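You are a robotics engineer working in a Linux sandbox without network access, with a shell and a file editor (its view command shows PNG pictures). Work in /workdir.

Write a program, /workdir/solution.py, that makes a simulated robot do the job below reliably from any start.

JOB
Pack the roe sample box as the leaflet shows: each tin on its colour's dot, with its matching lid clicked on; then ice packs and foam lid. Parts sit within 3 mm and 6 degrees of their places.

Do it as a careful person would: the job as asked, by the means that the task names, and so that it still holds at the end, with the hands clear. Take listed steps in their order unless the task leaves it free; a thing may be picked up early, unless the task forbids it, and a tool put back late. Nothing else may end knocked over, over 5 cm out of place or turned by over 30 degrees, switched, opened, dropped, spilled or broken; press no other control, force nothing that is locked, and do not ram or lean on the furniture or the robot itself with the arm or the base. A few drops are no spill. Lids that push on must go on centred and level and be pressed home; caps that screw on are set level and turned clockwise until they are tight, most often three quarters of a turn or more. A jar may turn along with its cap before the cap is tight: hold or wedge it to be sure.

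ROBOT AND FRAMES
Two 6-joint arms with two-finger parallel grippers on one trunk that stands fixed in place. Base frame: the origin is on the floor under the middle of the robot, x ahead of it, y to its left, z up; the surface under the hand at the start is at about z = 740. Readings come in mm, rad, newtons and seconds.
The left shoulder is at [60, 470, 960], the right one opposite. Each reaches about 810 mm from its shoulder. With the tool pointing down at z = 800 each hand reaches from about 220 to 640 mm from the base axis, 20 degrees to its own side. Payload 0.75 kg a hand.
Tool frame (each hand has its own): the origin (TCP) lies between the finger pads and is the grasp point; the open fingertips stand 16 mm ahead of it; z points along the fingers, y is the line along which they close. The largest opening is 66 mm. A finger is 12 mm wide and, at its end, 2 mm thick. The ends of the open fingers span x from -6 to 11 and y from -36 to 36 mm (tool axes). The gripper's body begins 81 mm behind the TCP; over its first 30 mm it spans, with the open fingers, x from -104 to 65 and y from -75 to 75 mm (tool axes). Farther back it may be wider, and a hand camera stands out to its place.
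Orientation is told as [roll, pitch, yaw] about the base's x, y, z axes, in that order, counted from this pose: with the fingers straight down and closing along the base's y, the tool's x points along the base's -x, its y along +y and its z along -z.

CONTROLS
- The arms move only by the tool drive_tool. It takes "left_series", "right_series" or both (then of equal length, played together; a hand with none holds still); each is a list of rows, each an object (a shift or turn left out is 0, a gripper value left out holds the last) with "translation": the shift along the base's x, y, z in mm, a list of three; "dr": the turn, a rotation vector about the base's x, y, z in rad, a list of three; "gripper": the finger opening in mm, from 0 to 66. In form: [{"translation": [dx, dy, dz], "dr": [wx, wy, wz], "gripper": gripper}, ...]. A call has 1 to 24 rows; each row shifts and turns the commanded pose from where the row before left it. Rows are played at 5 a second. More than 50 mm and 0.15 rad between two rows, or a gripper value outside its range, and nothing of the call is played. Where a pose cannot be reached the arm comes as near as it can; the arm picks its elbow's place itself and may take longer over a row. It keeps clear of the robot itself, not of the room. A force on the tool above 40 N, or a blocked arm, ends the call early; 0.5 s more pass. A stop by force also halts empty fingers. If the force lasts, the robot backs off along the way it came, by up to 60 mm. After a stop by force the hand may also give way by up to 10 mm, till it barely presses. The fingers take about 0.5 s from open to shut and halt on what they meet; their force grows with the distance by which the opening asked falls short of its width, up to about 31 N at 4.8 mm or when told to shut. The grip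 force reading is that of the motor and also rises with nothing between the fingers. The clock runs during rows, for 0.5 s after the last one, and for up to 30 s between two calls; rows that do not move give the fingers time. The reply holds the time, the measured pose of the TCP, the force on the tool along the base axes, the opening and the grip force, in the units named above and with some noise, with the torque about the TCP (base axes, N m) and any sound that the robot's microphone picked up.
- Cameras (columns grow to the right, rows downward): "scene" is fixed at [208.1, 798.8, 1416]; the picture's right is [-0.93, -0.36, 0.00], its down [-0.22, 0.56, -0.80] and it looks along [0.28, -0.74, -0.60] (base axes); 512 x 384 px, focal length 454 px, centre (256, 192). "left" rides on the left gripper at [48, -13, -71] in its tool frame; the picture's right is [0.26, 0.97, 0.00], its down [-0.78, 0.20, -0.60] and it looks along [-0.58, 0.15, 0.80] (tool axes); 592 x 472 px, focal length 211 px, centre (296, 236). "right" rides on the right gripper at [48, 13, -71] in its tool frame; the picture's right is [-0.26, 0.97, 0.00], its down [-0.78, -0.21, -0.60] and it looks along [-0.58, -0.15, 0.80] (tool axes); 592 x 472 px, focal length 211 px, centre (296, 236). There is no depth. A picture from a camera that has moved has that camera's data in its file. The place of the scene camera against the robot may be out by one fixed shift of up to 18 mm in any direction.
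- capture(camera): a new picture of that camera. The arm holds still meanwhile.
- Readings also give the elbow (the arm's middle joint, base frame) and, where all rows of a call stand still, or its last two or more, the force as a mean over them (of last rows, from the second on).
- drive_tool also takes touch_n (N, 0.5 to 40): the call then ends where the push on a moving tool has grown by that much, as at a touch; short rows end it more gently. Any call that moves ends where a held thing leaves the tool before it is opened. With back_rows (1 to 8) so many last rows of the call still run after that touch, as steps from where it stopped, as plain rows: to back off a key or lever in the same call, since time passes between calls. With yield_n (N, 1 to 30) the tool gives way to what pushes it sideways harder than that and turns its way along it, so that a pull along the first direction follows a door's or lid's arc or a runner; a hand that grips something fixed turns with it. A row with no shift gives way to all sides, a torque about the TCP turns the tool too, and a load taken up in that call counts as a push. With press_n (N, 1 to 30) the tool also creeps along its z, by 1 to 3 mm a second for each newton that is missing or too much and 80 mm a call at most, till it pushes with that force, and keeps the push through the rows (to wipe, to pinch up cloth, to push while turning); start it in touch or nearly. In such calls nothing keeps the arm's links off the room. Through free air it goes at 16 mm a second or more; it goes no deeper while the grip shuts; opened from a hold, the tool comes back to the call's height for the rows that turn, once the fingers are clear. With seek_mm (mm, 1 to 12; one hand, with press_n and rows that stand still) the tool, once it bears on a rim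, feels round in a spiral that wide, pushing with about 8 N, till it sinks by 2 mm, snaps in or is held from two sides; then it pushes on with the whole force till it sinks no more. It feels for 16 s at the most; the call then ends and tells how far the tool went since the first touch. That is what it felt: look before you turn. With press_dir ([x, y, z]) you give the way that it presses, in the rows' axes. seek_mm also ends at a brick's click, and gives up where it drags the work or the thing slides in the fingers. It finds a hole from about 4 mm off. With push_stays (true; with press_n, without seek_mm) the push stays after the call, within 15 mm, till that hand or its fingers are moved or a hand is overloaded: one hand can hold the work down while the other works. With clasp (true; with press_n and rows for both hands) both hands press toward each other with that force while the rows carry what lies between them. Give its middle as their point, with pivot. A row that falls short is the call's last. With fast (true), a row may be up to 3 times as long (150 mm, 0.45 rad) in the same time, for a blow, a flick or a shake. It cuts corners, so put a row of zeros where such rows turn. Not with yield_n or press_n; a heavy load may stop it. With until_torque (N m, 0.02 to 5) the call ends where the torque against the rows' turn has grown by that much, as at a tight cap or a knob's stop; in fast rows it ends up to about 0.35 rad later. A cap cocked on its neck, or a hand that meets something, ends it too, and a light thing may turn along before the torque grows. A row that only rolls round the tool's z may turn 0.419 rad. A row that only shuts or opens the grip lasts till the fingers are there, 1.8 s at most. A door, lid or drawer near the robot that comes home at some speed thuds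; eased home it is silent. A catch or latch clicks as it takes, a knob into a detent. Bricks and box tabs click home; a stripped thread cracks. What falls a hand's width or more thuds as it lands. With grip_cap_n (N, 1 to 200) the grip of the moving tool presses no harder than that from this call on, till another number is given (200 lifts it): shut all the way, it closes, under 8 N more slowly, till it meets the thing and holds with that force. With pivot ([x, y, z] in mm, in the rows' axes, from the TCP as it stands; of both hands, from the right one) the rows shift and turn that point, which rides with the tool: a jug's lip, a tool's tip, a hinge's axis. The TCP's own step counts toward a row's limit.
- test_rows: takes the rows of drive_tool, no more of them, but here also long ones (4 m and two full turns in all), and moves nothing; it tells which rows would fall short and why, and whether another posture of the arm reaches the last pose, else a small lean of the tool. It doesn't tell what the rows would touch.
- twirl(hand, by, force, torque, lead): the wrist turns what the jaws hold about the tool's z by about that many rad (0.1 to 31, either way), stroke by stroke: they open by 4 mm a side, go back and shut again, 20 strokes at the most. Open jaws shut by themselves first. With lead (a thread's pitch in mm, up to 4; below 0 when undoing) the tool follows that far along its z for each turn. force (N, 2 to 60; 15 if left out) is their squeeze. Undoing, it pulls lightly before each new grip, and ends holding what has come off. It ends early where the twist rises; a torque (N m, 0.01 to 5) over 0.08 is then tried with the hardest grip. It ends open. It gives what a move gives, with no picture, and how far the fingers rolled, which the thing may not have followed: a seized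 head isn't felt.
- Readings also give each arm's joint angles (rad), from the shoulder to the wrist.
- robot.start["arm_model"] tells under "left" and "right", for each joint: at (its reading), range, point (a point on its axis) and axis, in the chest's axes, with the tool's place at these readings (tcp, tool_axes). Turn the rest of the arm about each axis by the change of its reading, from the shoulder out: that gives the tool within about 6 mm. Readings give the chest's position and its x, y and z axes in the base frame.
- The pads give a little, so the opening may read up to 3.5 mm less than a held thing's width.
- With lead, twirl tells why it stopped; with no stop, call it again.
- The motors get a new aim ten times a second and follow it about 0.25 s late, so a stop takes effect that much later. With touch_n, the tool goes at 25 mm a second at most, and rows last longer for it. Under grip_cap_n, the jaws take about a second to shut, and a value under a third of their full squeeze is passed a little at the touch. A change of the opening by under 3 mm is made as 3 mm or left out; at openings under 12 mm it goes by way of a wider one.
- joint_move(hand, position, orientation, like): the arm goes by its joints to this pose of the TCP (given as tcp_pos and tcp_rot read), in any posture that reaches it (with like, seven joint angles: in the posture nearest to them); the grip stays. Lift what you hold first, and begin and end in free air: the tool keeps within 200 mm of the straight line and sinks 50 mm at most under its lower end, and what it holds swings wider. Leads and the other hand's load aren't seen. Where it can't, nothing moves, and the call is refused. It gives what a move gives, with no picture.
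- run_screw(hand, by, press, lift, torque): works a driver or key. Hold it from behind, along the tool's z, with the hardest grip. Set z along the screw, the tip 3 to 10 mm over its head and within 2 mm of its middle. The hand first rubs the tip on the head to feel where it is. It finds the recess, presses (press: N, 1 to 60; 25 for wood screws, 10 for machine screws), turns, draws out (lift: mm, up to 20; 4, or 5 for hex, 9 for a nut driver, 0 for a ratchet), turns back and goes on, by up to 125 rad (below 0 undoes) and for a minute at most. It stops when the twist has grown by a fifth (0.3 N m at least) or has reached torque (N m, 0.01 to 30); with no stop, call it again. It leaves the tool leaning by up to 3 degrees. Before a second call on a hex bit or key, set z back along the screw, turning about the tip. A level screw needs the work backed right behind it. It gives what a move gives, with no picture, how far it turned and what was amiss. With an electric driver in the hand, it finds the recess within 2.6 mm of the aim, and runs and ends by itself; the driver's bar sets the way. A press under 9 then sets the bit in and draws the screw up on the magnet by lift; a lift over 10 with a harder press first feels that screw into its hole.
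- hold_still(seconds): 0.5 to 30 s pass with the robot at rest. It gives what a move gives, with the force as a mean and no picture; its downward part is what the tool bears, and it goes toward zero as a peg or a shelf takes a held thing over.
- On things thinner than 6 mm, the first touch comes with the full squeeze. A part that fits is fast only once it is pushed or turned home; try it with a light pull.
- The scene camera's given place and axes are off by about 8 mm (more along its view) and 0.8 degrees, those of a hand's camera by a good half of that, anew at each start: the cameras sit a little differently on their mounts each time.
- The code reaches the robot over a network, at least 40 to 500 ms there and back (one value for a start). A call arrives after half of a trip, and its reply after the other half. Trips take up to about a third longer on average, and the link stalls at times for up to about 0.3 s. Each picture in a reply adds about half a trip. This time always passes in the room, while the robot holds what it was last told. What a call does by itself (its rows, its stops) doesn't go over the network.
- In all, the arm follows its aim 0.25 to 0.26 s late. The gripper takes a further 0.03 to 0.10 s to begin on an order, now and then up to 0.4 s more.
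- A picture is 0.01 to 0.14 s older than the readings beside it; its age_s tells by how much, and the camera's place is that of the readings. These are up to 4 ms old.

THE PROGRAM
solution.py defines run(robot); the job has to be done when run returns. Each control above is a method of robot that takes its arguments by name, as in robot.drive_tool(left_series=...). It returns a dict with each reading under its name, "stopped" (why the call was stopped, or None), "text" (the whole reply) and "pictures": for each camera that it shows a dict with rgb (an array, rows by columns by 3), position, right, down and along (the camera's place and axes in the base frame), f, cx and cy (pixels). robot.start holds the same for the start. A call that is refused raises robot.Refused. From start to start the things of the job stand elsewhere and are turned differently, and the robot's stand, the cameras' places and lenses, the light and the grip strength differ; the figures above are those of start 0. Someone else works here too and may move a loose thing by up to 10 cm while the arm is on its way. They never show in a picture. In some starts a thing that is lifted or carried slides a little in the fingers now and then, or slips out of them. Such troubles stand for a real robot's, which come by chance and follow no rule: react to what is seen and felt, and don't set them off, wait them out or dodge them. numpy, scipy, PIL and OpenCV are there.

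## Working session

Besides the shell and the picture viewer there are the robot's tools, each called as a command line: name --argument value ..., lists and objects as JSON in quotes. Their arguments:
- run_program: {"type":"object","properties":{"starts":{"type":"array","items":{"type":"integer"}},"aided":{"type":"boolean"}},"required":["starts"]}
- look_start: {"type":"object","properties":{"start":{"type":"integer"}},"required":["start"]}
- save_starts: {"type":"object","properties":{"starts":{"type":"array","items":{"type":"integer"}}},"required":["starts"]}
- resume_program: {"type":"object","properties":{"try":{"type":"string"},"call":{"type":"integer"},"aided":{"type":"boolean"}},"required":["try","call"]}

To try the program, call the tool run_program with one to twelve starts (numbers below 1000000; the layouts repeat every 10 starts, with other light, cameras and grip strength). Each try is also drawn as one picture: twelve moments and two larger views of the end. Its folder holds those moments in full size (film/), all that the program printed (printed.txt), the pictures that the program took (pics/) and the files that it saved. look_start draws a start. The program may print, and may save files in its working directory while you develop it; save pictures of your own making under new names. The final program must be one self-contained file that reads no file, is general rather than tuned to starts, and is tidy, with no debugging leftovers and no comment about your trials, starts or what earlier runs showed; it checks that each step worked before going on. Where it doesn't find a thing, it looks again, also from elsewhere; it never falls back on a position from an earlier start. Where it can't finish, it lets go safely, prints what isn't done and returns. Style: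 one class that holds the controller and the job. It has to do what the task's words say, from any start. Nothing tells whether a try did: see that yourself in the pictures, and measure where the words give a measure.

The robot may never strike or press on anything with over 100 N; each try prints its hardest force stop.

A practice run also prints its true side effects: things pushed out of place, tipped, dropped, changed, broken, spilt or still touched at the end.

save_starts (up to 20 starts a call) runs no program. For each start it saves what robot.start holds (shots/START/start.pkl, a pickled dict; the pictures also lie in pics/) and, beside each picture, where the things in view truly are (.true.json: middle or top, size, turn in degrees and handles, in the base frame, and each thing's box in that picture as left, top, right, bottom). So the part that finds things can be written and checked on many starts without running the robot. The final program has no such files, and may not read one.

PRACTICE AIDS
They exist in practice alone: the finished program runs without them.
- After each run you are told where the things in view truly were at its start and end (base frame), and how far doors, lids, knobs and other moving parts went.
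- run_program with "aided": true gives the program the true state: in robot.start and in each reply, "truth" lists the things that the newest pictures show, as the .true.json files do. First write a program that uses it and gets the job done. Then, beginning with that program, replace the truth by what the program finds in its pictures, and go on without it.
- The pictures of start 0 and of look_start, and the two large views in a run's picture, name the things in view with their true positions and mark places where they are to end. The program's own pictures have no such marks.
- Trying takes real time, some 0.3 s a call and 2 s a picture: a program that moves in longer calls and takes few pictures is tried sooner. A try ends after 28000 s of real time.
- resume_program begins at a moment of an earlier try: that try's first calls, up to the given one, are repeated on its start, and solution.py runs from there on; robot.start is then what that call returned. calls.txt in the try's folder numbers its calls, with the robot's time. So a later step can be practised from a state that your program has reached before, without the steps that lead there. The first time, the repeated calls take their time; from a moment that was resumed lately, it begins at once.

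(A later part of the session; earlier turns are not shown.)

```bash
cd /workdir && cat src/b_see.py
```

```text
    # ------------------------------------------------------------------ the arms' geometry

    def links(self, hand, joints):
        """Origin and axes of each link, from the trunk to the tool."""
        point, axes = self.shoulder[hand], np.eye(3)
        frames = [(point, axes)]
        for k, (axis, angle) in enumerate(zip("zyyxyx", joints - np.array([0, 0, np.pi / 2, 0, 0, 0]))):
            if k == 2:
                point = point + axes @ UPPER_ARM
            elif k == 3:
                point = point + FOREARM * axes[:, 0]
            axes = axes @ turn(axis, angle)
            frames.append((point, axes))
        return frames

    def forward(self, hand, joints):
        point, axes = self.links(hand, joints)[-1]
        return pose(point + HAND_LENGTH * axes[:, 0], axes @ FLANGE)

    def joints_for(self, hand, tool):
        """Joint angles, elbow up, for one tool pose or a stack of them."""
        wrist = tool[..., :3, 3] - HAND_LENGTH * tool[..., :3, 2] - self.shoulder[hand]
        upper, kink = np.linalg.norm(UPPER_ARM), np.arctan2(UPPER_ARM[0], UPPER_ARM[2])
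        waist = np.arctan2(wrist[..., 1], wrist[..., 0])
        bend = np.arccos(np.clip(((wrist ** 2).sum(-1) - upper ** 2 - FOREARM ** 2) / (2 * upper * FOREARM), -1, 1))
        lift = (np.arctan2(np.hypot(wrist[..., 0], wrist[..., 1]), wrist[..., 2])
                - np.arctan2(FOREARM * np.sin(bend), upper + FOREARM * np.cos(bend)))
        forearm = Rotation.from_euler("ZY", np.stack([waist, lift + bend - np.pi / 2], -1)).as_matrix()
        m = np.swapaxes(forearm, -1, -2) @ tool[..., :3, :3] @ FLANGE.T
        return np.stack([waist, lift - kink, bend + kink, np.arctan2(m[..., 1, 0], -m[..., 2, 0]),
                         np.arccos(np.clip(m[..., 0, 0], -1, 1)), np.arctan2(m[..., 0, 1], m[..., 0, 2])], -1)

    # ------------------------------------------------------------------ calibration
    # One Kalman filter holds, for each arm, small errors of its links and joints and a local
    # remainder, and also a shift of the box. They explain how the truth differs from the readings.

    def start_calibration(self):
        links = np.tile([3.0, 3.0, 3.0, 0.008, 0.008, 0.008], 7)
        joints = np.outer([0.02, 0.02, 0.025, 0.04, 0.04, 0.04], [1.0, 0.15, 0.15]).ravel()
        self.remainder = np.array([0.7, 0.7, 0.7, 0.002, 0.002, 0.002])
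        arm = np.r_[links, joints, self.remainder]
        self.part = {hand: slice(k * len(arm), (k + 1) * len(arm)) for k, hand in enumerate(HANDS)}
        self.spread = np.diag(np.r_[arm, arm, 40.0, 40.0, 0.2] ** 2)
        self.errors = np.zeros(len(self.spread))
        self.last_sight = {}

    def sensitivity(self, hand, read, point):
        """How each error of the arm shifts and turns what rides on the tool, at a point."""
        joints = self.joints_for(hand, read)
        frames = self.links(hand, joints)

        def free(origin, axes):
            return np.block([[axes, np.cross(axes.T, point - origin).T], [np.zeros((3, 3)), axes]])

        columns = [free(*frame) for frame in frames]
        for frame, axis, angle in zip(frames[1:], (5, 4, 4, 3, 4, 3), joints):
            columns.append(np.outer(free(*frame)[:, axis], [1, np.sin(angle), np.cos(angle)]))
        return np.hstack(columns + [free(read[:3, 3], np.eye(3))])

    def true_pose(self, hand, read):
        return nudge(read, self.sensitivity(hand, read, read[:3, 3]) @ self.errors[self.part[hand]])

    def read_pose(self, hand, true):
        read = true
        for _ in range(4):
            read = nudge(read, between(self.true_pose(hand, read), true))
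        return read

    def tool(self, hand):
        return self.true_pose(hand, self.read[hand])

    def box_pose(self):
        return nudge(self.box_found, np.r_[self.errors[-3:-1], 0, 0, 0, self.errors[-1]])

    def aim_view(self, view):
        """Give a picture its camera's true pose. The local remainder fades as the hand moves on."""
        if view.hand in self.last_sight:
            step = between(self.last_sight[view.hand], view.read)
            keep = np.exp(-(np.linalg.norm(step[:3]) + 200 * np.linalg.norm(step[3:])) / 150)
            local = np.arange(self.part[view.hand].stop - 6, self.part[view.hand].stop)
            self.errors[local] *= keep
            self.spread[local] *= keep
            self.spread[:, local] *= keep
            self.spread[local, local] += (1 - keep ** 2) * self.remainder ** 2
        self.last_sight[view.hand] = view.read
        view.camera = self.true_pose(view.hand, view.read) @ self.mount[view.hand]

    def sight(self, view, kind, guess, reaches, start=None, hidden=None):
        """Fit the box, or a thing that stands level, allowing for the doubt about the camera's pose."""
        effect = np.zeros((6, len(self.errors)))
        effect[:, self.part[view.hand]] = -self.sensitivity(view.hand, view.read, guess[:3, 3])
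        if kind == "box":
            effect[[0, 1, 5], [-3, -2, -1]] = 1
            own = np.array([0.1, 0.1, 0.1, 0.0007, 0.0007, 0.0007])
        else:
            own = np.array([30, 30, 1.5 if kind == "tin" else 0.6, 0.006, 0.006, 0.3])
        prior = effect @ self.spread @ effect.T + np.diag(own ** 2)
        fit = self.fit(view, kind, guess, prior, reaches, start, hidden)
        fit.effect = effect
        return fit

    def learn(self, view, fit):
        """Take a good fit into the calibration; gives the thing's pose under the new one."""
        seen = inverse(view.camera) @ fit.pose
        gain = self.spread @ fit.effect.T @ np.linalg.inv(fit.prior)
        self.errors += gain @ fit.step
        self.spread -= gain @ (fit.prior - fit.spread) @ gain.T
        view.camera = self.true_pose(view.hand, view.read) @ self.mount[view.hand]
        return view.camera @ seen

    # ------------------------------------------------------------------ pictures

    def make_view(self, hand, picture):
        given = self.camera_pose(picture)
        self.read[hand] = given @ inverse(self.given_mount[hand])
        return Record(hand=hand, rgb=picture["rgb"].astype(np.float32) * self.balance[hand], read=self.read[hand],
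                      opening=self.opening[hand], f=picture["f"], camera=given,
                      centre=np.array([picture["cx"], picture["cy"]]) - 0.5)

    @staticmethod
    def camera_pose(picture):
        axes = np.array([picture["right"], picture["down"], picture["along"]]).T
        return pose(picture["position"], Rotation.from_matrix(axes).as_matrix())

    @staticmethod
    def project(view, points):
        seen = carry(inverse(view.camera), points)
        return seen[..., :2] / np.maximum(seen[..., 2:], 1.0) * view.f + view.centre

    @staticmethod
    def sample(image, pixels, outside=0):
        pixels = np.clip(pixels, -9, 9999).astype(np.float32).reshape(len(pixels), -1, 2)
        return cv2.remap(image, pixels, None, cv2.INTER_LINEAR, borderMode=cv2.BORDER_CONSTANT, borderValue=outside)

    def from_above(self, view, mask, height, outside=0):
        """A mask of the picture, laid on the grid at a height."""
        return self.sample(mask.astype(np.float32), self.project(view, self.grid + [0, 0, height]), outside)

    @staticmethod
    def colours(view):
        """Masks of the table, of blue plastic and of white foam."""
        red, green, blue = cv2.split(cv2.GaussianBlur(view.rgb, (0, 0), 0.7) + 4)
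        blues = (blue > 1.27 * green) & (blue > 1.5 * red)
        table = (red < 0.8 * green) & (blue > 0.82 * green) & ~blues
        level = (cv2.blur(green * table, (121, 121)) + 1) / (cv2.blur(table.astype(np.float32), (121, 121)) + 0.011)
        pale = (np.minimum(red, blue) > 0.82 * green) & (green > 0.82 * red) & (green > 1.1 * level)
        return table & (green > 0.42 * level), blues, pale

    def colour_of(self, view, kind, place, hidden):
        """The colour of a tin's roe, of a lid or of a dot."""
        height, radius = (0, 10) if kind == "dot" else (SIZE[kind][2], 16)
        points = np.vstack([ring(0, 0, height, share * radius, 24)[:, :3] for share in (0.3, 0.6, 0.8, 1.0)])
        pixels = self.project(view, carry(place, points))
        shown = self.sample(hidden, pixels, 1)[:, 0] == 0
        if shown.sum() < 20:
            return None
        red, green, blue = np.median(self.sample(view.rgb, pixels[shown])[:, 0], 0) + 4
        if red - blue < 0.22 * red:
            return "black"
        return "orange" if green - blue < (0.43 if kind == "tin" else 0.62) * (red - blue) else "yellow"

    def cover_up(self, view, solids=(), margin=3):
        """Mask of what the fingers and some solids, given as (kind, pose), hide in a picture."""
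        mask = np.zeros(view.rgb.shape[:2], np.uint8)
        tool = view.camera @ inverse(self.mount[view.hand])
        for side in (-1, 1):
            top, tip, end, inner = self.project(view, carry(tool, self.finger(side, view.opening)))
            far = [a + 2000 * (b - a) / np.linalg.norm(b - a) for a, b in ((end, inner), (tip, top))]
            cv2.fillPoly(mask, [np.array([tip, end] + far).round().astype(np.int32)], 1)
        for kind, place in solids:
            a, b, height = SIZE[kind]
            foot = ring(0, 0, 0, a, 24)[:, :3] if kind in ROUND else corners(a, b, 0)
            seen = carry(inverse(view.camera) @ place, np.vstack([foot, foot + [0, 0, height]]))
            front, behind = seen[seen[:, 2] >= 5], seen[seen[:, 2] < 5]
            if len(front):
                share = (front[:, None, 2:] - 5) / (front[:, None, 2:] - behind[None, :, 2:])
                cuts = (front[:, None] + share * (behind[None] - front[:, None])).reshape(-1, 3)
                seen = np.vstack([front, cuts])
                pixels = seen[:, :2] / seen[:, 2:] * view.f + view.centre
                cv2.fillConvexPoly(mask, cv2.convexHull(pixels.round().astype(np.int32)), 1)
        return cv2.dilate(mask, np.ones((2 * margin + 1,) * 2, np.uint8))

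    # ------------------------------------------------------------------ outlines and their fit

    @staticmethod
    def finger(side, opening):
        """Four points on a finger's outline: outer edge, both ends of the tip, inner edge."""
        points = np.array([[13.3, 18.6, -24.0], [4.8, 2.46, 16.0], [-4.8, 0.07, 15.75], [-22.5, 4.87, -34.0]])
        return (points + [0, opening / 2, 0]) * [1, side, 1]

    def outline(self, kind, eye, fine):
        """The edges of a thing that show from a point, in its own frame: its contour, or its sharpest ones."""
        if kind == "fingers":
            edges = []
            for side in (-1, 1):
                top, tip, end, inner = self.finger(side, WIDE)
                edges += [line(top, tip, 20, 3, way=side), line(tip - [0, 2.32 * side, 0], end, 8, 2, way=side),
                          line(end, inner, 20, 3, way=side)]
            return np.vstack(edges)
        if kind.endswith(" top"):
            edges = self.outline(kind[:-4], eye, fine)
            return edges[edges[:, 2] > SIZE[kind[:-4]][2] - 12.5]
        a, b, height = SIZE[kind]
        if kind in ROUND:
            return self.round_outline(kind, eye, fine)
        if kind == "pack":
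            return self.block_outline(a, b, 0, height, eye, 2)
        if kind == "cover":
            return self.block_outline(a, b, 10, height, eye, 22)
        return self.box_outline(eye)

    @staticmethod
    def round_outline(kind, eye, fine):
        radius, _, height = SIZE[kind]
        top, foot = ring(0, 0, height, radius - 0.3, 72), ring(0, 0, 1.5 if kind == "tin" else 0.3, radius - 0.2, 72)
        facing = (top[:, :2] * (eye[:2] - top[:, :2])).sum(1) > 0
        edges = [foot[facing]]
        if fine:
            edges.append(ring(0, 0, height, MARK[kind], 72, thin=kind == "lid"))
        if kind == "lid" or not fine:
            edges.append(top[~facing])
        away = np.hypot(*eye[:2])
        for side in (-1, 1) if away > 1.3 * radius else ():
            x, y, _ = (radius - 0.2) * turn("z", np.arctan2(eye[1], eye[0]) + side * np.arccos(radius / away))[:, 0]
            edges.append(line((x, y, 0), (x, y, height), int(height / 4), 2, side))
        return np.vstack(edges)

    @staticmethod
    def block_outline(a, b, low, high, eye, inset):
        top, foot = corners(a, b, high), corners(a, b, low)
        facing = [eye[1] > b, eye[0] < -a, eye[1] < -b, eye[0] > a]
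        edges = []
        for k in range(4):
            level = foot if facing[k] else top
            edges.append(line(level[k], level[(k + 1) % 4], 14 if k % 2 else 30, inset))
            if facing[k] != facing[k - 1] and inset < 5:
                edges.append(line(foot[k], top[k], 12, inset, way=-1 if facing[k] else 1))
        return np.vstack(edges)

    def box_outline(self, eye):
        a, b, height = SIZE["box"]

        def through(edges, level):
            share = (level - edges[:, 2:3]) / (eye[2] - edges[:, 2:3])
            return edges[:, :2] + share * (eye[:2] - edges[:, :2])

        inside = []
        for x, y in POCKETS:
            dot = ring(x, y, BOX_FLOOR + 0.7, DOT_RADIUS, 36)
            inside.append(dot[np.hypot(*(through(dot, BOX_DECK) - [x, y]).T) < POCKET_RADIUS - 2])
            inside.append(ring(x, y, BOX_DECK, POCKET_RADIUS))
        for x in SLOTS:
            rim = corners(*SLOT_SIZE, BOX_DECK) + [x, 0, 0]
            inside += [line(rim[k - 1], rim[k], 6 if k % 2 else 24, 3) for k in range(4)]
        inside = np.vstack(inside)
        inside = inside[(abs(through(inside, height)) < [a - BOX_WALL - 2, b - BOX_WALL - 2]).all(1)]
        edges = [inside]
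        for axes, half, other in [(turn("z", k * np.pi / 2), *((b, a) if k % 2 else (a, b))) for k in range(4)]:
            for outward, middle in ((1, half - BOX_ROUNDING), (-1, half - BOX_WALL + BOX_ROUNDING)):
                across, above = outward * (eye @ axes[:, 0] - middle), eye[2] - height + BOX_ROUNDING
                if across < -5:
                    slant = BOX_ROUNDING / np.hypot(across, above)
                    x, z = middle + outward * above * slant, height - BOX_ROUNDING - across * slant
                    edges.append(line(axes @ (x, -other, z), axes @ (x, other, z), int(other / (3 if outward > 0 else 6)), 28))
        return np.vstack(edges)

    def find_edges(self, image, pixels, normals, thin, reach):
        """Offset and strength of the best edge across each point. In a mask, only edges that rise outward."""
        offsets = np.arange(-reach - 2, reach + 2.01, 0.5)
        profile = self.sample(image, pixels[:, None] + offsets[:, None] * normals[:, None])
        slope = profile[:, 4:-2] - profile[:, 2:-4]
        if slope.ndim == 3:
            grey = profile.sum(2) / 2
            sides = grey[:, 3:-3] - np.array([grey[:, :-6], grey[:, 6:]])
            stroke = np.sqrt(np.maximum(sides[0] * sides[1], 0))
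            slope = np.where(thin[:, None], stroke, np.linalg.norm(slope, axis=2))
        offsets, inner = offsets[4:-4], slope[:, 1:-1]
        peaks = (inner >= slope[:, :-2]) & (inner > slope[:, 2:])
        best = np.argmax(np.sqrt(np.maximum(inner, 0)) * peaks * np.exp(-0.5 * (offsets / reach) ** 2), 1)
        rows = np.arange(len(pixels))
        before, peak, after = (slope[rows, best + k] for k in range(3))
        shift = np.clip(0.5 * (before - after) / np.minimum(before - 2 * peak + after, -1e-6), -1, 1)
        return offsets[best] + 0.5 * shift, peak * peaks[rows, best]

    def fit(self, view, kind, guess, prior, reaches, start=None, hidden=None):
        """Fit a thing's outline to a picture's edges, from coarse to fine.

        The search begins at start, or at the guess; prior is the covariance of the step from the guess.
        Wide searches go by view.backdrop where there is one: a mask that is low on the thing.
        """
        hidden = self.cover_up(view) if hidden is None else hidden
        backdrop = getattr(view, "backdrop", None) if kind != "box" else None
        weight = np.linalg.inv(prior)
        step = between(guess, guess if start is None else start)
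        result = Record(prior=prior, spread=prior, share=0.0, count=0, shown=0.0)
        for reach in reaches:
            place = nudge(guess, step)
            coarse = backdrop is not None and reach > 2
            edges = self.outline(kind, carry(inverse(place), view.camera[:3, 3]), not coarse)
            points = carry(place, edges[:, :3])
            pixels = self.project(view, points)
            along = self.project(view, points + 0.1 * edges[:, 3:6] @ place[:3, :3].T) - pixels
            normals = np.c_[-along[:, 1], along[:, 0]] / (np.linalg.norm(along, axis=1, keepdims=True) + 1e-9)
            shown = ((pixels > reach + 2) & (pixels < np.array(hidden.shape[::-1]) - reach - 3)).all(1)
            shown &= (self.sample(hidden, pixels, 1)[:, 0] == 0) & (carry(inverse(view.camera), points)[:, 2] > 15)
            if shown.sum() < 12:
                result.share, result.count = 0.0, 0
                break
            points, pixels, normals = points[shown], pixels[shown], normals[shown]
            offsets, strength = self.find_edges(backdrop if coarse else view.rgb, pixels, normals, edges[shown, 6], reach)
            strong = strength > 8
            slopes = np.stack([((self.project(view, points + move) - pixels) * normals).sum(1) / size
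                               for move, size in [(0.01 * e, 0.01) for e in np.eye(3)]
                               + [(1e-4 * np.cross(e, points - place[:3, 3]), 1e-4) for e in np.eye(3)]], 1)
            change, noise = np.zeros(6), max(0.6, 0.35 * reach)
            for scale in (reach, reach / 2, reach / 4, reach / 4, reach / 6, reach / 6):
                trust = strong / (1 + ((offsets - slopes @ change) / max(scale, 0.4)) ** 2) ** 2 / noise ** 2
                spread = np.linalg.inv(slopes.T * trust @ slopes + weight)
                change = spread @ (slopes.T * trust @ offsets - weight @ step)
            step = step + change
            good = strong & (abs(offsets - slopes @ change) < 0.6)
            result.spread, result.share, result.count, result.shown = spread, good.mean(), good.sum(), shown.mean()
            result.pixels, result.good, result.edges, result.res = pixels, good, edges[shown], np.where(strong, offsets - slopes @ change, np.nan)
        result.step, result.pose, result.surprise = step, nudge(guess, step), np.sqrt(step @ weight @ step)
        return result

    # ------------------------------------------------------------------ finding things

    def calibrate_camera(self, hand, views):
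        """White balance, and the camera's true place on the hand, by the open fingers' outline."""
        pixels = np.vstack([view.rgb[::4, ::4].reshape(-1, 3) for view in views])
        pixels = pixels[pixels.max(1) < 250]
        white = np.median(pixels[pixels.min(1) > np.percentile(pixels.min(1), 96)], 0)
        self.balance[hand] = (white.mean() / white).astype(np.float32)
        for view in views:
            view.rgb = view.rgb * self.balance[hand]
        stack = np.stack([view.rgb for view in views])
        bright = np.sort(stack.max(3), 0)[-2]
        blend = Record(**{**vars(views[0]), "camera": self.given_mount[hand], "rgb": stack.mean(0),
                          "backdrop": cv2.GaussianBlur(4 * np.clip(bright, 60, 100), (0, 0), 1.0)})
        about_camera = np.eye(6)
        about_camera[:3, 3:] = np.cross(np.eye(3), -blend.camera[:3, 3]).T
        prior = about_camera @ np.diag(np.r_[[8.0] * 3, [0.006] * 3] ** 2) @ about_camera.T
        fit = self.fit(blend, "fingers", np.eye(4), prior, (45, 30, 15, 8, 4, 2, 2), hidden=0 * bright.astype(np.uint8))
        self.mount[hand] = inverse(fit.pose) @ self.given_mount[hand]
        return fit.share > 0.6

    def disc(self, inner, outer):
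        steps = np.arange(-int(outer / CELL) - 1, int(outer / CELL) + 2) * CELL
        radius = np.hypot(*np.meshgrid(steps, steps))
        kernel = ((radius >= inner) & (radius <= outer)).astype(np.float32)
        return kernel / kernel.sum()

    def spot_box(self, view):
        """The box's rough pose by its six dots, and how clearly they show (0 to 6)."""
        high, low = view.rgb.max(2) + 4, view.rgb.min(2) + 4
        pale = (low > 0.72 * high) & (low > 0.4 * np.percentile(low, 98))
        shown = self.cover_up(view) == 0
        dotted = ~pale & shown & (view.rgb[..., 0] > 0.7 * view.rgb[..., 1])
        dots = (cv2.filter2D(self.from_above(view, dotted, TABLE + BOX_FLOOR), -1, self.disc(0, 13))
                * cv2.filter2D(self.from_above(view, pale, TABLE + BOX_FLOOR), -1, self.disc(21, 38)) ** 2)
        dots = cv2.GaussianBlur(dots, (0, 0), 1.0)
        best = (0.0, np.eye(4))
        for angle in np.radians(np.arange(-135, -44, 2)):
            shifts = (np.array(POCKETS) @ turn("z", angle)[:2, :2].T / CELL).round().astype(int)
            score = sum(np.roll(dots, tuple(-shift), (0, 1)) for shift in shifts)
            cell = np.unravel_index(score.argmax(), score.shape)
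            if score[cell] > best[0]:
                best = (score[cell], pose(self.grid[cell] + [0, 0, TABLE], turn("z", angle)))
        return best

    def sight_box(self, view, start=None):
        """Calibrate the arm by the box, if enough of it shows."""
        hidden = self.cover_up(view, self.packed() + self.carried(view))
        fits = [self.sight(view, "box", self.box_pose(), reaches, start, hidden)
                for reaches in ((10, 7, 4, 3, 2, 1.5), (4, 2, 1.5))]
        fit = max(fits, key=lambda one: one.count)
        if fit.count < 50 or fit.share < 0.5 or fit.surprise > 8:
            return False
        self.learn(view, fit)
        return True

    def loosen_box(self):
        """The box has some play between its stops: a touch may have shifted it."""
        self.spread[-3:, -3:] += np.diag([2.0, 2.0, 0.012]) ** 2
```

```bash
cd /workdir && cat src/b_things.py src/c_move.py
```

```text
    def sight_thing(self, view, kind, guess, hidden, search=6.0):
        """Fit a thing that stands on the table, within so many mm of a guess."""
        table, blue, pale = view.masks
        backdrop = ~blue if kind == "pack" else ~pale if kind == "cover" else table | blue | (hidden > 0)
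        view.backdrop = cv2.GaussianBlur(255 * backdrop.astype(np.float32), (0, 0), 0.8)
        span = np.clip(search * view.f / np.linalg.norm(view.camera[:3, 3] - guess[:3, 3]), 4, 24)
        fit = self.sight(view, kind, guess, (round(span), round(span * 0.7), 3, 2, 1.5), hidden=hidden)
        view.backdrop = None
        fit.kind, fit.colour = kind, self.colour_of(view, kind, fit.pose, hidden) if kind in ROUND else None
        fit.sound = fit.share > (0.5 if kind == "tin" else 0.62) and fit.shown > 0.4 and fit.surprise < 6
        return fit

    def spot_things(self, view, hidden):
        """The tins, lids and ice packs that stand on the table in a picture."""
        table, blue, _ = view.masks
        shown, eye = hidden == 0, view.camera[:3, 3]
        steep = np.linalg.norm(self.grid[..., :2] - eye[:2], axis=2) < 1.6 * (eye[2] - TABLE)
        solid, guesses = ~table & ~blue & shown, []
        for kind in ROUND:
            radius, _, height = SIZE[kind]
            foot = np.minimum(*(self.from_above(view, solid | ~shown, TABLE + z, 1) for z in (height / 2, height)))
            around = np.maximum(*(self.from_above(view, ~solid & shown, TABLE + z) for z in (0, height)))
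            filled = cv2.filter2D(foot, -1, self.disc(0, radius - 1))
            score = filled + cv2.filter2D(around, -1, self.disc(radius + 1, radius + 7))
            top = cv2.filter2D(self.from_above(view, solid, TABLE + height), -1, self.disc(0, radius))
            score *= (filled > 0.8) & (top > 0.7) & steep
            for cell in np.argwhere((score > 1.3) & (score == cv2.dilate(score, np.ones((17, 17))))):
                guesses.append((kind, pose(self.grid[tuple(cell)] + [0, 0, TABLE])))
        foot = (self.from_above(view, blue & shown, TABLE + SIZE["pack"][2])
                * self.from_above(view, blue | ~shown, TABLE + 10, 1) > 0.5) & steep
        count, labels = cv2.connectedComponents(cv2.morphologyEx(foot.astype(np.uint8), cv2.MORPH_CLOSE, np.ones((3, 3))))
        for label in range(1, count):
            middle, sides, angle = cv2.minAreaRect(self.grid[labels == label][:, :2].astype(np.float32))
            if 95 < max(sides) < 150 and 10 < min(sides) < 45:
                guesses.append(("pack", pose([*middle, TABLE], turn("z", np.radians(angle + 90 * (sides[1] > sides[0]))))))
        found = []
        for fit in sorted((self.sight_thing(view, *guess, hidden) for guess in guesses), key=lambda one: -one.share):
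            whole = fit.shown > 0.6 or fit.kind == "pack"
            if fit.sound and whole and all(distance(fit.pose, other.pose) > 28 for other in found):
                found.append(fit)
        return found

    def take_stock(self, view):
        """Bring the list of things on the table up to date with a picture."""
        view.masks = table, _, pale = self.colours(view)
        hidden = self.cover_up(view, [("box", self.box_pose())] + self.carried(view))
        self.bare |= self.from_above(view, table & (hidden == 0), TABLE) > 0.5
        self.pale |= self.from_above(view, pale & (hidden == 0), TABLE + SIZE["cover"][2]) > 0.5
        for thing in self.things:
            middle = ring(0, 0, SIZE[thing.kind][2] / 2, 8, 12)[:, :3]
            if (self.sample((table & (hidden == 0)).astype(np.float32), self.project(view, carry(thing.pose, middle))) > 0.5).all():
                thing.doubt += 1 / self.range_to(view, thing.pose) ** 2
        for fit in self.spot_things(view, hidden):
            known = [thing for thing in self.things if distance(thing.pose, fit.pose) < 42 and thing.kind != "cover"]
            if not known:
                known = [Record(votes=Counter(), weight=0.0, doubt=0.0)]
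                self.things += known
            self.note(min(known, key=lambda one: len(known) > 1 and distance(one.pose, fit.pose)), view, fit)
        self.things = [thing for thing in self.things if thing.doubt < 0.3 * thing.weight]

    @staticmethod
    def range_to(view, place):
        return np.linalg.norm(view.camera[:3, 3] - place[:3, 3]) / 100

    def note(self, thing, view, fit):
        """Take a sighting into a thing's record: a near one counts for more, and so does a late one."""
        weight = (fit.share * fit.shown / self.range_to(view, fit.pose)) ** 2
        thing.votes[fit.kind, fit.colour] += weight
        thing.kind, thing.colour = thing.votes.most_common(1)[0][0]
        if thing.kind == fit.kind and (weight > 0.6 * thing.weight or thing.votes[fit.kind, fit.colour] == weight):
            thing.pose, thing.weight = upright(fit.pose, TABLE), min(weight, 0.1)
        thing.doubt = 0.0

    def sight_held(self, view):
        """Measure how the held thing sits in the fingers, where it may have slid. Gives whether it was found."""
        held, tool = self.held, view.camera @ inverse(self.mount[view.hand])
        axes, best = np.kron(np.eye(2), tool[:3, :3]), Record(share=0.0, count=0)
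        for slide, reaches in ((1, (4, 2, 1.5)), (2, (10, 6, 4, 2, 1.5)), (4, (24, 16, 8, 4, 2, 1.5))):
            prior = axes @ np.diag(np.square([1.5 * slide, 0.6, 1.5 * slide, 0.012, 0.04 * slide, 0.012])) @ axes.T
            fit = self.fit(view, held.kind, tool @ held.pose, prior, reaches)
            if fit.count > 1.2 * best.count:
                best = fit
        if best.share > 0.5:
            held.pose = inverse(tool) @ best.pose
        return best.share > 0.5

    def sight_seated(self, view, step):
        """Measure where a thing has come to rest in the box, by its top. Gives its pose in the box, or None."""
        guess = self.box_pose() @ step.seat
        prior = np.diag(np.square([3, 3, 4, 0.08, 0.08, 0.001 if step.kind in ROUND else 0.03]))
        fits = [self.fit(view, step.kind + " top", guess, prior, reaches, raised(guess, height))
                for height in (0, step.gate / 2, step.gate) for reaches in ((3, 2, 1.5), (8, 4, 2, 1.5))]
        fit = max(fits, key=lambda one: one.count)
        return inverse(self.box_pose()) @ fit.pose if fit.share > 0.6 and fit.shown > 0.3 else None

    def packed(self):
        """What is in the box, as a list of solids."""
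        return [(step.kind, self.box_pose() @ step.found) for step in self.steps if step.found is not None]

    def carried(self, view):
        """What the hand holds in a picture, as a list of solids."""
        if self.held is None or self.held.hand != view.hand:
            return []
        return [(self.held.kind, view.camera @ inverse(self.mount[view.hand]) @ self.held.pose)]

    def spot_cover(self, views):
        """Find the foam lid as a pale oblong on the table, and the leaflet as what else is pale behind the box."""
        pale = self.pale & ~self.bare
        signs = pale - 1.5 * self.bare.astype(np.float32)
        steps = np.arange(-84, 85) * CELL
        best = (0.0, None)
        for angle in np.radians(np.arange(0, 180, 3)):
            along, across = abs(np.tensordot(turn("z", -angle)[:2, :2], np.meshgrid(steps, steps, indexing="ij"), 1))
            outside = np.maximum(along - SIZE["cover"][0], across - SIZE["cover"][1])
            inner, border = (outside < -4).astype(np.float32), ((outside > 4) & (outside < 20)).astype(np.float32)
            score = cv2.filter2D(signs, -1, inner / inner.sum() - 0.5 * border / border.sum(), borderType=cv2.BORDER_CONSTANT)
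            cell = np.unravel_index(score.argmax(), score.shape)
            if score[cell] > best[0]:
                best = (score[cell], pose(self.grid[cell] + [0, 0, TABLE], turn("z", angle)))
        self.things = [thing for thing in self.things if thing.kind != "cover"]
        if best[0] > 0.8:
            cover = Record(kind="cover", colour=None, pose=best[1], votes=Counter(), weight=0.01, doubt=0.0)
            self.things.append(cover)
            pale &= ~self.footprint("cover", cover.pose, 40)
            for view in views:
                fit = self.sight_thing(view, "cover", best[1], self.cover_up(view, [("box", self.box_pose())]), 15)
                if fit.sound and fit.shown > 0.6:
                    self.note(cover, view, fit)
        pale &= self.grid[..., 0] > self.box_pose()[0, 3] + SIZE["box"][1] + 30
        sheet = cv2.morphologyEx(pale.astype(np.uint8), cv2.MORPH_CLOSE, np.ones((9, 9)))
        sheet = cv2.morphologyEx(sheet, cv2.MORPH_OPEN, np.ones((25, 25)))
        self.leaflet = np.minimum(LEAFLET_SLOPE * CELL * cv2.distanceTransform(sheet, cv2.DIST_L2, 3), LEAFLET_HEIGHT)

    def footprint(self, kind, place, margin=0.0):
        """The cells of the grid under a thing."""
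        along, across = np.moveaxis(abs((self.grid - place[:3, 3]) @ place[:3, :2]), -1, 0)
        a, b, _ = SIZE[kind]
        return np.hypot(along, across) < a + margin if kind in ROUND else (along < a + margin) & (across < b + margin)

    # ------------------------------------------------------------------ moving

    def keep_readings(self, reply):
        self.reply = reply
        for hand in HANDS:
            turned = Rotation.from_euler("xyz", reply[hand + "_tcp_rot"]).as_matrix()
            self.read[hand] = pose(reply[hand + "_tcp_pos"], turned) @ TOOL_DOWN
            self.opening[hand] = reply[hand + "_opening"]

    def play(self, hand, rows, **options):
        """Play rows, in as many calls as they need. Gives the reason for a stop, or None."""
        for first in range(0, len(rows), 24):
            self.keep_readings(self.robot.drive_tool(**{hand + "_series": rows[first:first + 24]}, **options))
            if self.reply["stopped"]:
                break
        return self.reply["stopped"]

    def follow(self, hand, path, rest=0, **options):
        """Lead the tool through true poses, taking up the slack of each joint that turns back."""
        before, taken = self.read[hand], self.slack[hand]
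        joints, rows = self.joints_for(hand, before), []
        for goal in path:
            ahead = self.joints_for(hand, self.read_pose(hand, goal))
            self.slack[hand] = np.clip(self.slack[hand] + 3 * (ahead - joints), -SLACK, SLACK)
            aim = self.forward(hand, ahead + self.slack[hand] - taken)
            step = between(before, aim)
            count = int(max(np.linalg.norm(step[:3]) / 45, np.linalg.norm(step[3:]) / 0.14)) + 1
            rows += [{"translation": (step[:3] / count).tolist(), "dr": (step[3:] / count).tolist()}] * count
            joints, before = ahead, aim
        return self.play(hand, rows + [{}] * rest, **options)

    def straight(self, start, end, stride):
        step = between(start, end)
        count = int(max(np.linalg.norm(step[:3]), 300 * np.linalg.norm(step[3:])) / stride) + 1
        return [nudge(start, step * k / count) for k in range(1, count + 1)]

    def swing(self, hand, start, end, stride=35):
        """A path round the shoulder's axis, on which the wrist doesn't wind up."""
        def polar(tool):
            x, y, _ = tool[:3, 3] - self.shoulder[hand]
            bearing = np.arctan2(y, x)
            twist = wrap(np.arctan2(-tool[0, 1], tool[1, 1]) - bearing)
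            rest = Rotation.from_matrix(turn("z", -bearing - twist) @ tool[:3, :3] @ TOOL_DOWN[:3, :3]).as_rotvec()
            return np.r_[np.hypot(x, y), tool[2, 3], bearing, twist, rest]

        first, last = polar(start), polar(end)
        scale = np.r_[1, 1, max(first[0], last[0]), [280] * 4]
        path = []
        for radius, z, bearing, twist, *rest in np.linspace(first, last, int(np.linalg.norm((last - first) * scale) / stride) + 2)[1:]:
            x, y, _ = self.shoulder[hand] + radius * turn("z", bearing)[:, 0]
            path.append(pose([x, y, z], turn("z", bearing + twist) @ Rotation.from_rotvec(rest).as_matrix()) @ TOOL_DOWN)
        return path

    def glide(self, hand, goal, stride=12, **options):
        return self.follow(hand, self.straight(self.tool(hand), goal, stride), **options)

    def settle(self, hand, goal, across, height, angle=0.01, tries=4):
        """Correct the tool's pose, by the readings, until it is within these bounds of the goal."""
        for attempt in range(tries + 1):
            miss = between(self.tool(hand), goal)
            if np.hypot(*miss[:2]) < across and abs(miss[2]) < height and np.linalg.norm(miss[3:]) < angle:
                return True
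            if attempt == tries or self.glide(hand, goal, rest=1):
                return False

    def grip(self, hand, opening, **options):
        self.play(hand, [{"gripper": float(opening)}, {}], **options)

    def capture(self, hand):
        return self.make_view(hand, self.robot.capture(camera=hand)["pictures"][hand])

    def look(self, hand):
        view = self.capture(hand)
        self.aim_view(view)
        return view

    def creep(self, hand, shift, **options):
        """A short straight step. It has no turn in it, for the wrist follows small turns badly."""
        read = self.read[hand]
        change = self.joints_for(hand, pose(shift) @ read) - self.joints_for(hand, read)
        self.slack[hand] = np.clip(self.slack[hand] + change, -SLACK, SLACK)
        count = int(np.linalg.norm(shift) / 6) + 1
        return self.play(hand, [{"translation": (np.array(shift) / count).tolist()}] * count, **options)

    def bearing(self, hand, point):
        return np.arctan2(*(point[:2] - self.shoulder[hand][:2])[::-1])

    def lowest(self, tool):
        """Height of the lowest point of the fingers and of what they hold."""
        points = np.array([[0.0, 0.0, TIP]])
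        if self.held:
            points = np.vstack([points, carry(self.held.pose, corners(*SIZE[self.held.kind][:2], 0))])
        return carry(tool, points)[:, 2].min()

    def travel(self, hand, goal):
        """Go up, across and down to a pose, with the other arm out of the way."""
        for other in set(HANDS) - {hand} - self.parked:
            self.park(other)
        self.parked.discard(hand)
        self.cross(hand, goal)

    def cross(self, hand, goal):
        start = self.tool(hand)
        level = CLEAR + (SIZE["cover"][2] if any(kind == "cover" for kind, _ in self.packed()) else 0)
        first, last = (raised(tool, max(level - self.lowest(tool), 0)) for tool in (start, goal))
        if np.linalg.norm(between(start, goal) * [1, 1, 0, 100, 100, 100]) < 15:
            first = last = start if start[2, 3] > goal[2, 3] else goal
        rise = self.straight(start, first, 20)
        stop = self.follow(hand, rise + rise[-1:] + self.swing(hand, first, last), rest=1)
        if not stop and last[2, 3] > goal[2, 3] + 1:
            stop = self.glide(hand, goal, rest=1)
        if stop:
            raise RuntimeError(f"the {hand} arm was stopped: {stop}")

    def park(self, hand):
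        self.cross(hand, pointing([*(self.shoulder[hand][:2] + [290, 0]), TABLE + 240], 0, 0))
        self.parked.add(hand)

    def push_direction(self, hand):
        """The way to shift the aim so that the soft arm pushes straight down, in mm for each newton."""
        tip = carry(self.read[hand], [0, 0, TIP])
        frames = self.links(hand, self.joints_for(hand, self.read[hand]))[1:]
        levers = np.array([np.cross(axes[:, k], tip - origin) for (origin, axes), k in zip(frames, (2, 1, 1, 0, 1, 0))])
        return -levers.T @ (levers[:, 2] / STIFFNESS) / 1000
```

```bash
cd /workdir && cat src/d_plan.py src/e_survey.py
```

```text
    # ------------------------------------------------------------------ planning

    @staticmethod
    def gripper_points(opening):
        """Points on the outside of the gripper, in the tool's frame."""
        points = []
        for back in (0, 6, 12, 18, 26, 40, 56, 72):
            inner, outer, thick = np.minimum([4.8 + 0.35 * back, 4.8 + 0.21 * back, 2.4 + 0.4 * back], [25, 20, 28])
            for side in (-1, 1):
                points += [(x * inner, side * (opening / 2 + 0.1 * back), TIP - back) for x in (-1, 1)]
                points += [(x * outer, side * (opening / 2 + thick), TIP - back) for x in (-1, 0, 1)]
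        points += [(x, y, z) for x in (-25, 25) for y in range(-75, 76, 15) for z in (-72, -110)]
        points += [(x, y, z) for x, z in ((42, -68), (60, -68), (65, -88), (65, -111)) for y in (-24, -8, 8, 24)]
        points += [(x, y, z) for x, z in ((-60, -81), (-85, -81), (-104, -90), (-115, -115)) for y in (-24, 0, 24)]
        return np.array(points + [(x, y, -170) for x in (-35, 35) for y in (-35, 35)], float)

    def obstacles(self, without=None):
        """Upright solids, each as (pose, half length, half width, height, radius of its corners)."""
        box, (a, b, height) = self.box_pose(), SIZE["box"]
        solids = [(pose([PLINTH_FRONT - 200, 0, TABLE]), 200, 700, PLINTH_TOP - TABLE, 0), (box, a, b, BOX_DECK, 0)]
        for side in (-1, 1):
            solids.append((box @ pose([side * (a - BOX_WALL / 2), 0, 0]), BOX_WALL / 2, b, height, 0))
            solids.append((box @ pose([0, side * (b - BOX_WALL / 2), 0]), a, BOX_WALL / 2, height, 0))
        for kind, place in self.packed() + [(thing.kind, thing.pose) for thing in self.things if thing is not without]:
            solids.append((place, *SIZE[kind], SIZE[kind][0] if kind in ROUND else 0))
            if kind == "cover":
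                solids.append((place, *HANDLE, 0))
        return solids

    def clearance(self, points, solids):
        """How far each point is from the nearest solid or the leaflet; 25 at the most."""
        cells = np.clip(((points[:, :2] - self.grid[0, 0, :2]) / CELL).astype(int), 0, np.array(self.bare.shape) - 1)
        sheet = self.leaflet[cells[:, 0], cells[:, 1]]
        gaps = np.where(sheet > 0, np.minimum((points[:, 2] - TABLE - sheet) / LEAFLET_SLOPE, 25), 25)
        for place, a, b, height, radius in solids:
            near = (points[:, 2] < place[2, 3] + height + 25) & (abs(points[:, :2] - place[:2, 3]) < np.hypot(a, b) + 25).all(1)
            local = (points[near] - place[:3, 3]) @ place[:3, :3]
            over = abs(local[:, :2]) - [a - radius, b - radius]
            aside = np.linalg.norm(np.maximum(over, 0), axis=1) + np.minimum(over.max(1), 0) - radius
            above = local[:, 2] - height
            gap = np.hypot(np.maximum(aside, 0), np.maximum(above, 0)) + np.minimum(np.maximum(aside, above), 0)
            gaps[near] = np.minimum(gaps[near], gap)
        return gaps

    def strain(self, hand, tools):
        """How hard each of some poses is for the arm; infinite where it is out of reach."""
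        joints = self.joints_for(hand, tools)
        margin = np.minimum(joints - JOINT_LOW, JOINT_HIGH - joints).min(-1)
        stretch = np.maximum(1.3 - joints[..., 2], 0)
        cost = 0.06 / (np.maximum(margin, 0) + 0.04) + 0.2 * (joints[..., 3] ** 2 + joints[..., 5] ** 2) + 6 * stretch ** 2
        return np.where(margin > 0, cost, np.inf)

    def rate(self, hand, places, holds, opening, solids):
        """Cost of the tool's pose for each place of a thing (rows) and each hold on it (columns)."""
        tools = (places[:, None] @ holds[None]).reshape(-1, 4, 4)
        cost = np.maximum(self.strain(hand, tools), self.strain(hand, raised(tools, 85)))
        able = np.isfinite(cost)
        if able.any():
            points = self.gripper_points(opening) @ np.swapaxes(tools[able, :3, :3], 1, 2) + tools[able, None, :3, 3]
            gaps = self.clearance(points.reshape(-1, 3), solids).reshape(points.shape[:2]).min(1)
            free = (gaps > 0) & (points[..., 2].min(1) > TABLE)
            cost[able] += np.where(free, 10 / (np.maximum(gaps, 0) + 2), np.inf)
        return cost.reshape(len(places), len(holds))

    @staticmethod
    def alike(kind, place, free=False):
        """The poses in which a thing looks the same, or with free, those of any heading."""
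        count = 24 if kind in ROUND or free else 2
        return np.array([place @ pose(rotation=turn("z", 2 * np.pi * k / count)) for k in range(count)])

    @staticmethod
    def holds(kind):
        """Ways to take a thing: the tool's poses on it before and after the grip has aligned it, and their costs."""
        tilts = np.radians(np.arange(0 if kind in ROUND else -45, 51, 5))
        slides = (0, -20, 20, -40, 40) if kind == "pack" else (0, -15, 15) if kind == "cover" else (0,)
        sides = np.radians((0, -8, 8, -16, 16) if kind == "pack" else (0,))
        ways = [(tilt, slide, side) for tilt in tilts for slide in slides for side in sides]
        before = [pointing([slide, 0, GRASP[kind][0]], 0, tilt, side) for tilt, slide, side in ways]
        after = [pointing([slide, 0, GRASP[kind][0]], 0, tilt) for tilt, slide, _ in ways]
        return np.array(before), np.array(after), np.array([2 * t ** 2 + abs(s) / 12 + 40 * abs(a) for t, s, a in ways])

    def due(self):
        """The open steps of the first kind that isn't all in; among them the order is free."""
        left = [step for step in self.steps if step.found is None]
        return [step for step in left if step.kind == left[0].kind]

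    def rate_seat(self, hand, step, holds):
        """The poses in which a thing can take its seat, and the cost of each of them with each hold."""
        places = self.alike(step.kind, self.box_pose() @ step.seat)
        return places, self.rate(hand, places, holds, GRASP[step.kind][1] + step.let_go, self.obstacles())

    def seating(self, colour):
        """For each hand, the cost of seating a thing of the kind that is due with each hold."""
        steps = [step for step in self.due() if step.colour == colour]
        after = self.holds(steps[0].kind)[1]
        return {hand: np.min([self.rate_seat(hand, step, after)[1].min(0) for step in steps], 0) for hand in HANDS}

    def choose_grasp(self, kind, place, solids, seating):
        """The best way to take a thing. For a change of grip on the way, a hold that leans a little reaches widest."""
        before, after, costs = self.holds(kind)
        relay = RELAY_COST + 20 * (np.arccos(np.clip(-after[:, 2, 2], -1, 1)) - 0.35) ** 2
        places, best = self.alike(kind, place), Record(cost=np.inf, hand=None, direct=False)
        for hand in HANDS:
            total = self.rate(hand, places, before, GRASP[kind][2], solids) + costs + np.minimum(seating[hand], relay)
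            which, way = np.unravel_index(total.argmin(), total.shape)
            if total[which, way] < best.cost:
                best = Record(cost=total[which, way], hand=hand, place=places[which], hold=before[way],
                              direct=seating[hand][way] < relay[way])
        return best

    def choose_spot(self):
        """A free spot on the table for the held thing, from which it can best go on to its seat; or None."""
        held, solids, seating = self.held, self.obstacles(), self.seating(self.held.colour)
        (a, b, _), (_, after, hold_costs) = SIZE[held.kind], self.holds(held.kind)
        bare = cv2.morphologyEx(self.bare.astype(np.uint8), cv2.MORPH_CLOSE, np.ones((5, 5)))
        room = CELL * cv2.distanceTransform(bare, cv2.DIST_L2, 3)[::8, ::8].ravel()
        points = self.grid[::8, ::8].reshape(-1, 3) + [0, 0, TABLE]
        grown = [(place, a + 50, b + 50, height, radius + 50) for place, a, b, height, radius in solids]
        room = np.minimum(room, self.clearance(points, grown) + 50) - b
        free = (room > 18) & self.surely_table[::8, ::8].ravel()
        points, room = points[free], room[free]

        def ease(hand, holds):
            facing = np.array([pose(point, turn("z", self.bearing(hand, point))) for point in points])
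            tools = (facing[:, None] @ holds).reshape(-1, 4, 4)
            return np.maximum(self.strain(hand, tools), self.strain(hand, raised(tools, 85))).reshape(len(points), -1)

        promise = ease(held.hand, self.alike(held.kind, np.eye(4)) @ inverse(held.pose)).min(1) + 60 / room
        onward = {hand: hold_costs + np.minimum(seating[hand], RELAY_COST * (1 + (hand == held.hand))) for hand in HANDS}
        promise += np.min([(ease(hand, after) + onward[hand]).min(1) for hand in HANDS], 0)
        rim = ring(0, 0, 0, a, 12)[:, :3] if held.kind in ROUND else np.vstack(
            [line(*corners(a, b, 0)[[k - 1, k]], 9)[:, :3] for k in range(4)])
        best, tried = (np.inf, None), 0
        for point in points[np.argsort(promise)[:100]]:
            places = self.alike(held.kind, pose(point), free=True)
            costs = self.rate(held.hand, places, inverse(held.pose)[None], GRASP[held.kind][2], solids)[:, 0]
            costs += [20 / gap if gap > 12 else np.inf for gap in (self.clearance(carry(p, rim), solids).min() for p in places)]
            for which in np.argsort(costs)[:1 if held.kind in ROUND else 8]:
                if costs[which] < best[0]:
                    grasp = self.choose_grasp(held.kind, places[which], solids, seating)
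                    onward = grasp.cost if grasp.direct or grasp.hand != held.hand else min(grasp.cost + RELAY_COST, 100)
                    best = min(best, (costs[which] + onward, places[which]), key=lambda one: one[0])
                    tried += 1
            if tried > 24 and best[0] < RELAY_COST or tried > 100:
                break
        return best[1]

    def viewpoint(self, hand, target, height, twist=0.0):
        """A pose from which the hand's camera has a point in its clear field, as steeply as it can; or None."""
        for tilt in np.radians(np.arange(0, 56, 5)):
            bearing = self.bearing(hand, target) + twist
            tool = pointing([0, 0, 0], bearing, tilt)
            ray = (tool @ self.mount[hand])[:3, :3] @ [0, -0.6, 1]
            tool[:3, 3] = target + ray * height / ray[2] - tool[:3, :3] @ self.mount[hand][:3, 3]
            gaps = self.clearance(carry(tool, self.gripper_points(WIDE)), self.obstacles())
            if self.strain(hand, tool) < 2.5 and gaps.min() > 20:
                return tool
        return None

    # ------------------------------------------------------------------ looking round

    def sweep(self, hand, shift):
        """Pictures of the table on two arcs round a shoulder, the camera's wide way along the arm."""
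        inward, views = (1 if hand == "right" else -1), []
        for radius, twist, bearings in ((430, 1.4, np.linspace(-15, 72, 7)), (545, -1.4, np.linspace(70, -12, 8))):
            for bearing in inward * np.radians(bearings + 6 * shift):
                tip = self.shoulder[hand] + (radius - 25 * abs(shift)) * turn("z", bearing)[:, 0]
                self.travel(hand, pointing([*tip[:2], TABLE + 215], bearing + inward * twist * (-1 if shift else 1), 0))
                views.append(self.capture(hand))
        return views

    def find_box(self, views):
        """Find the box, and calibrate both arms by it. Gives the further pictures taken."""
        for view in views:
            self.aim_view(view)
            view.score, view.box = self.spot_box(view)
        best = max(views, key=lambda view: view.score)
        if best.score < 1.2:
            raise RuntimeError("the box was not found")
        self.box_found, closer = best.box, []
        for hand in sorted(HANDS, key=lambda one: one != best.hand):
            for height, twist in ((250, 0.0), (210, 0.45), (190, -0.45)):
                tool = self.viewpoint(hand, carry(self.box_pose(), [0, 0, BOX_DECK]), height, twist)
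                if tool is not None:
                    self.travel(hand, tool)
                    closer.append(self.look(hand))
                    closer[-1].score, closer[-1].box = self.spot_box(closer[-1])
        votes, calibrated = {pocket: Counter() for pocket in POCKETS}, set()
        for view in sorted(views + closer, key=lambda view: -view.score):
            self.aim_view(view)
            view.score, box = self.spot_box(view)
            clear = view.score > 1.2 and distance(box, self.box_pose()) < 60
            if (clear or view.hand in calibrated) and self.sight_box(view, box if clear else None):
                calibrated.add(view.hand)
                for pocket in POCKETS:
                    dot = self.box_pose() @ pose([*pocket, BOX_FLOOR])
                    if view.score > 2.5 and view.camera[2, 3] - dot[2, 3] > 1.2 * distance(view.camera, dot):
                        votes[pocket][self.colour_of(view, "dot", dot, self.cover_up(view))] += 1
        self.dots = {pocket: max(COLOURS, key=votes[pocket].__getitem__) for pocket in POCKETS}
        if Counter(self.dots.values()) != Counter(COLOURS * 2):
            raise RuntimeError("the dots could not be read")
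        return closer

    def survey(self, shift=0.0):
        """Look over the whole table; the first time, also calibrate cameras and arms."""
        views = []
        for hand in HANDS:
            mine = self.sweep(hand, shift)
            if not self.steps and not self.calibrate_camera(hand, mine):
                raise RuntimeError(f"the {hand} camera could not be calibrated")
            views += mine
        if not self.steps:
            views += self.find_box(views)
        for view in views:
            self.aim_view(view)
            self.take_stock(view)
        self.spot_cover(views)
        if not self.steps:
            points = np.vstack([thing.pose[:3, 3] for thing in self.things] + [carry(self.box_pose(), corners(*SIZE["box"]))])
            cells = (points[:, 1::-1] - self.grid[0, 0, 1::-1]) / CELL
            self.surely_table = cv2.fillConvexPoly(self.bare * np.uint8(0), cv2.convexHull(cells.astype(np.int32)), 1) > 0
```

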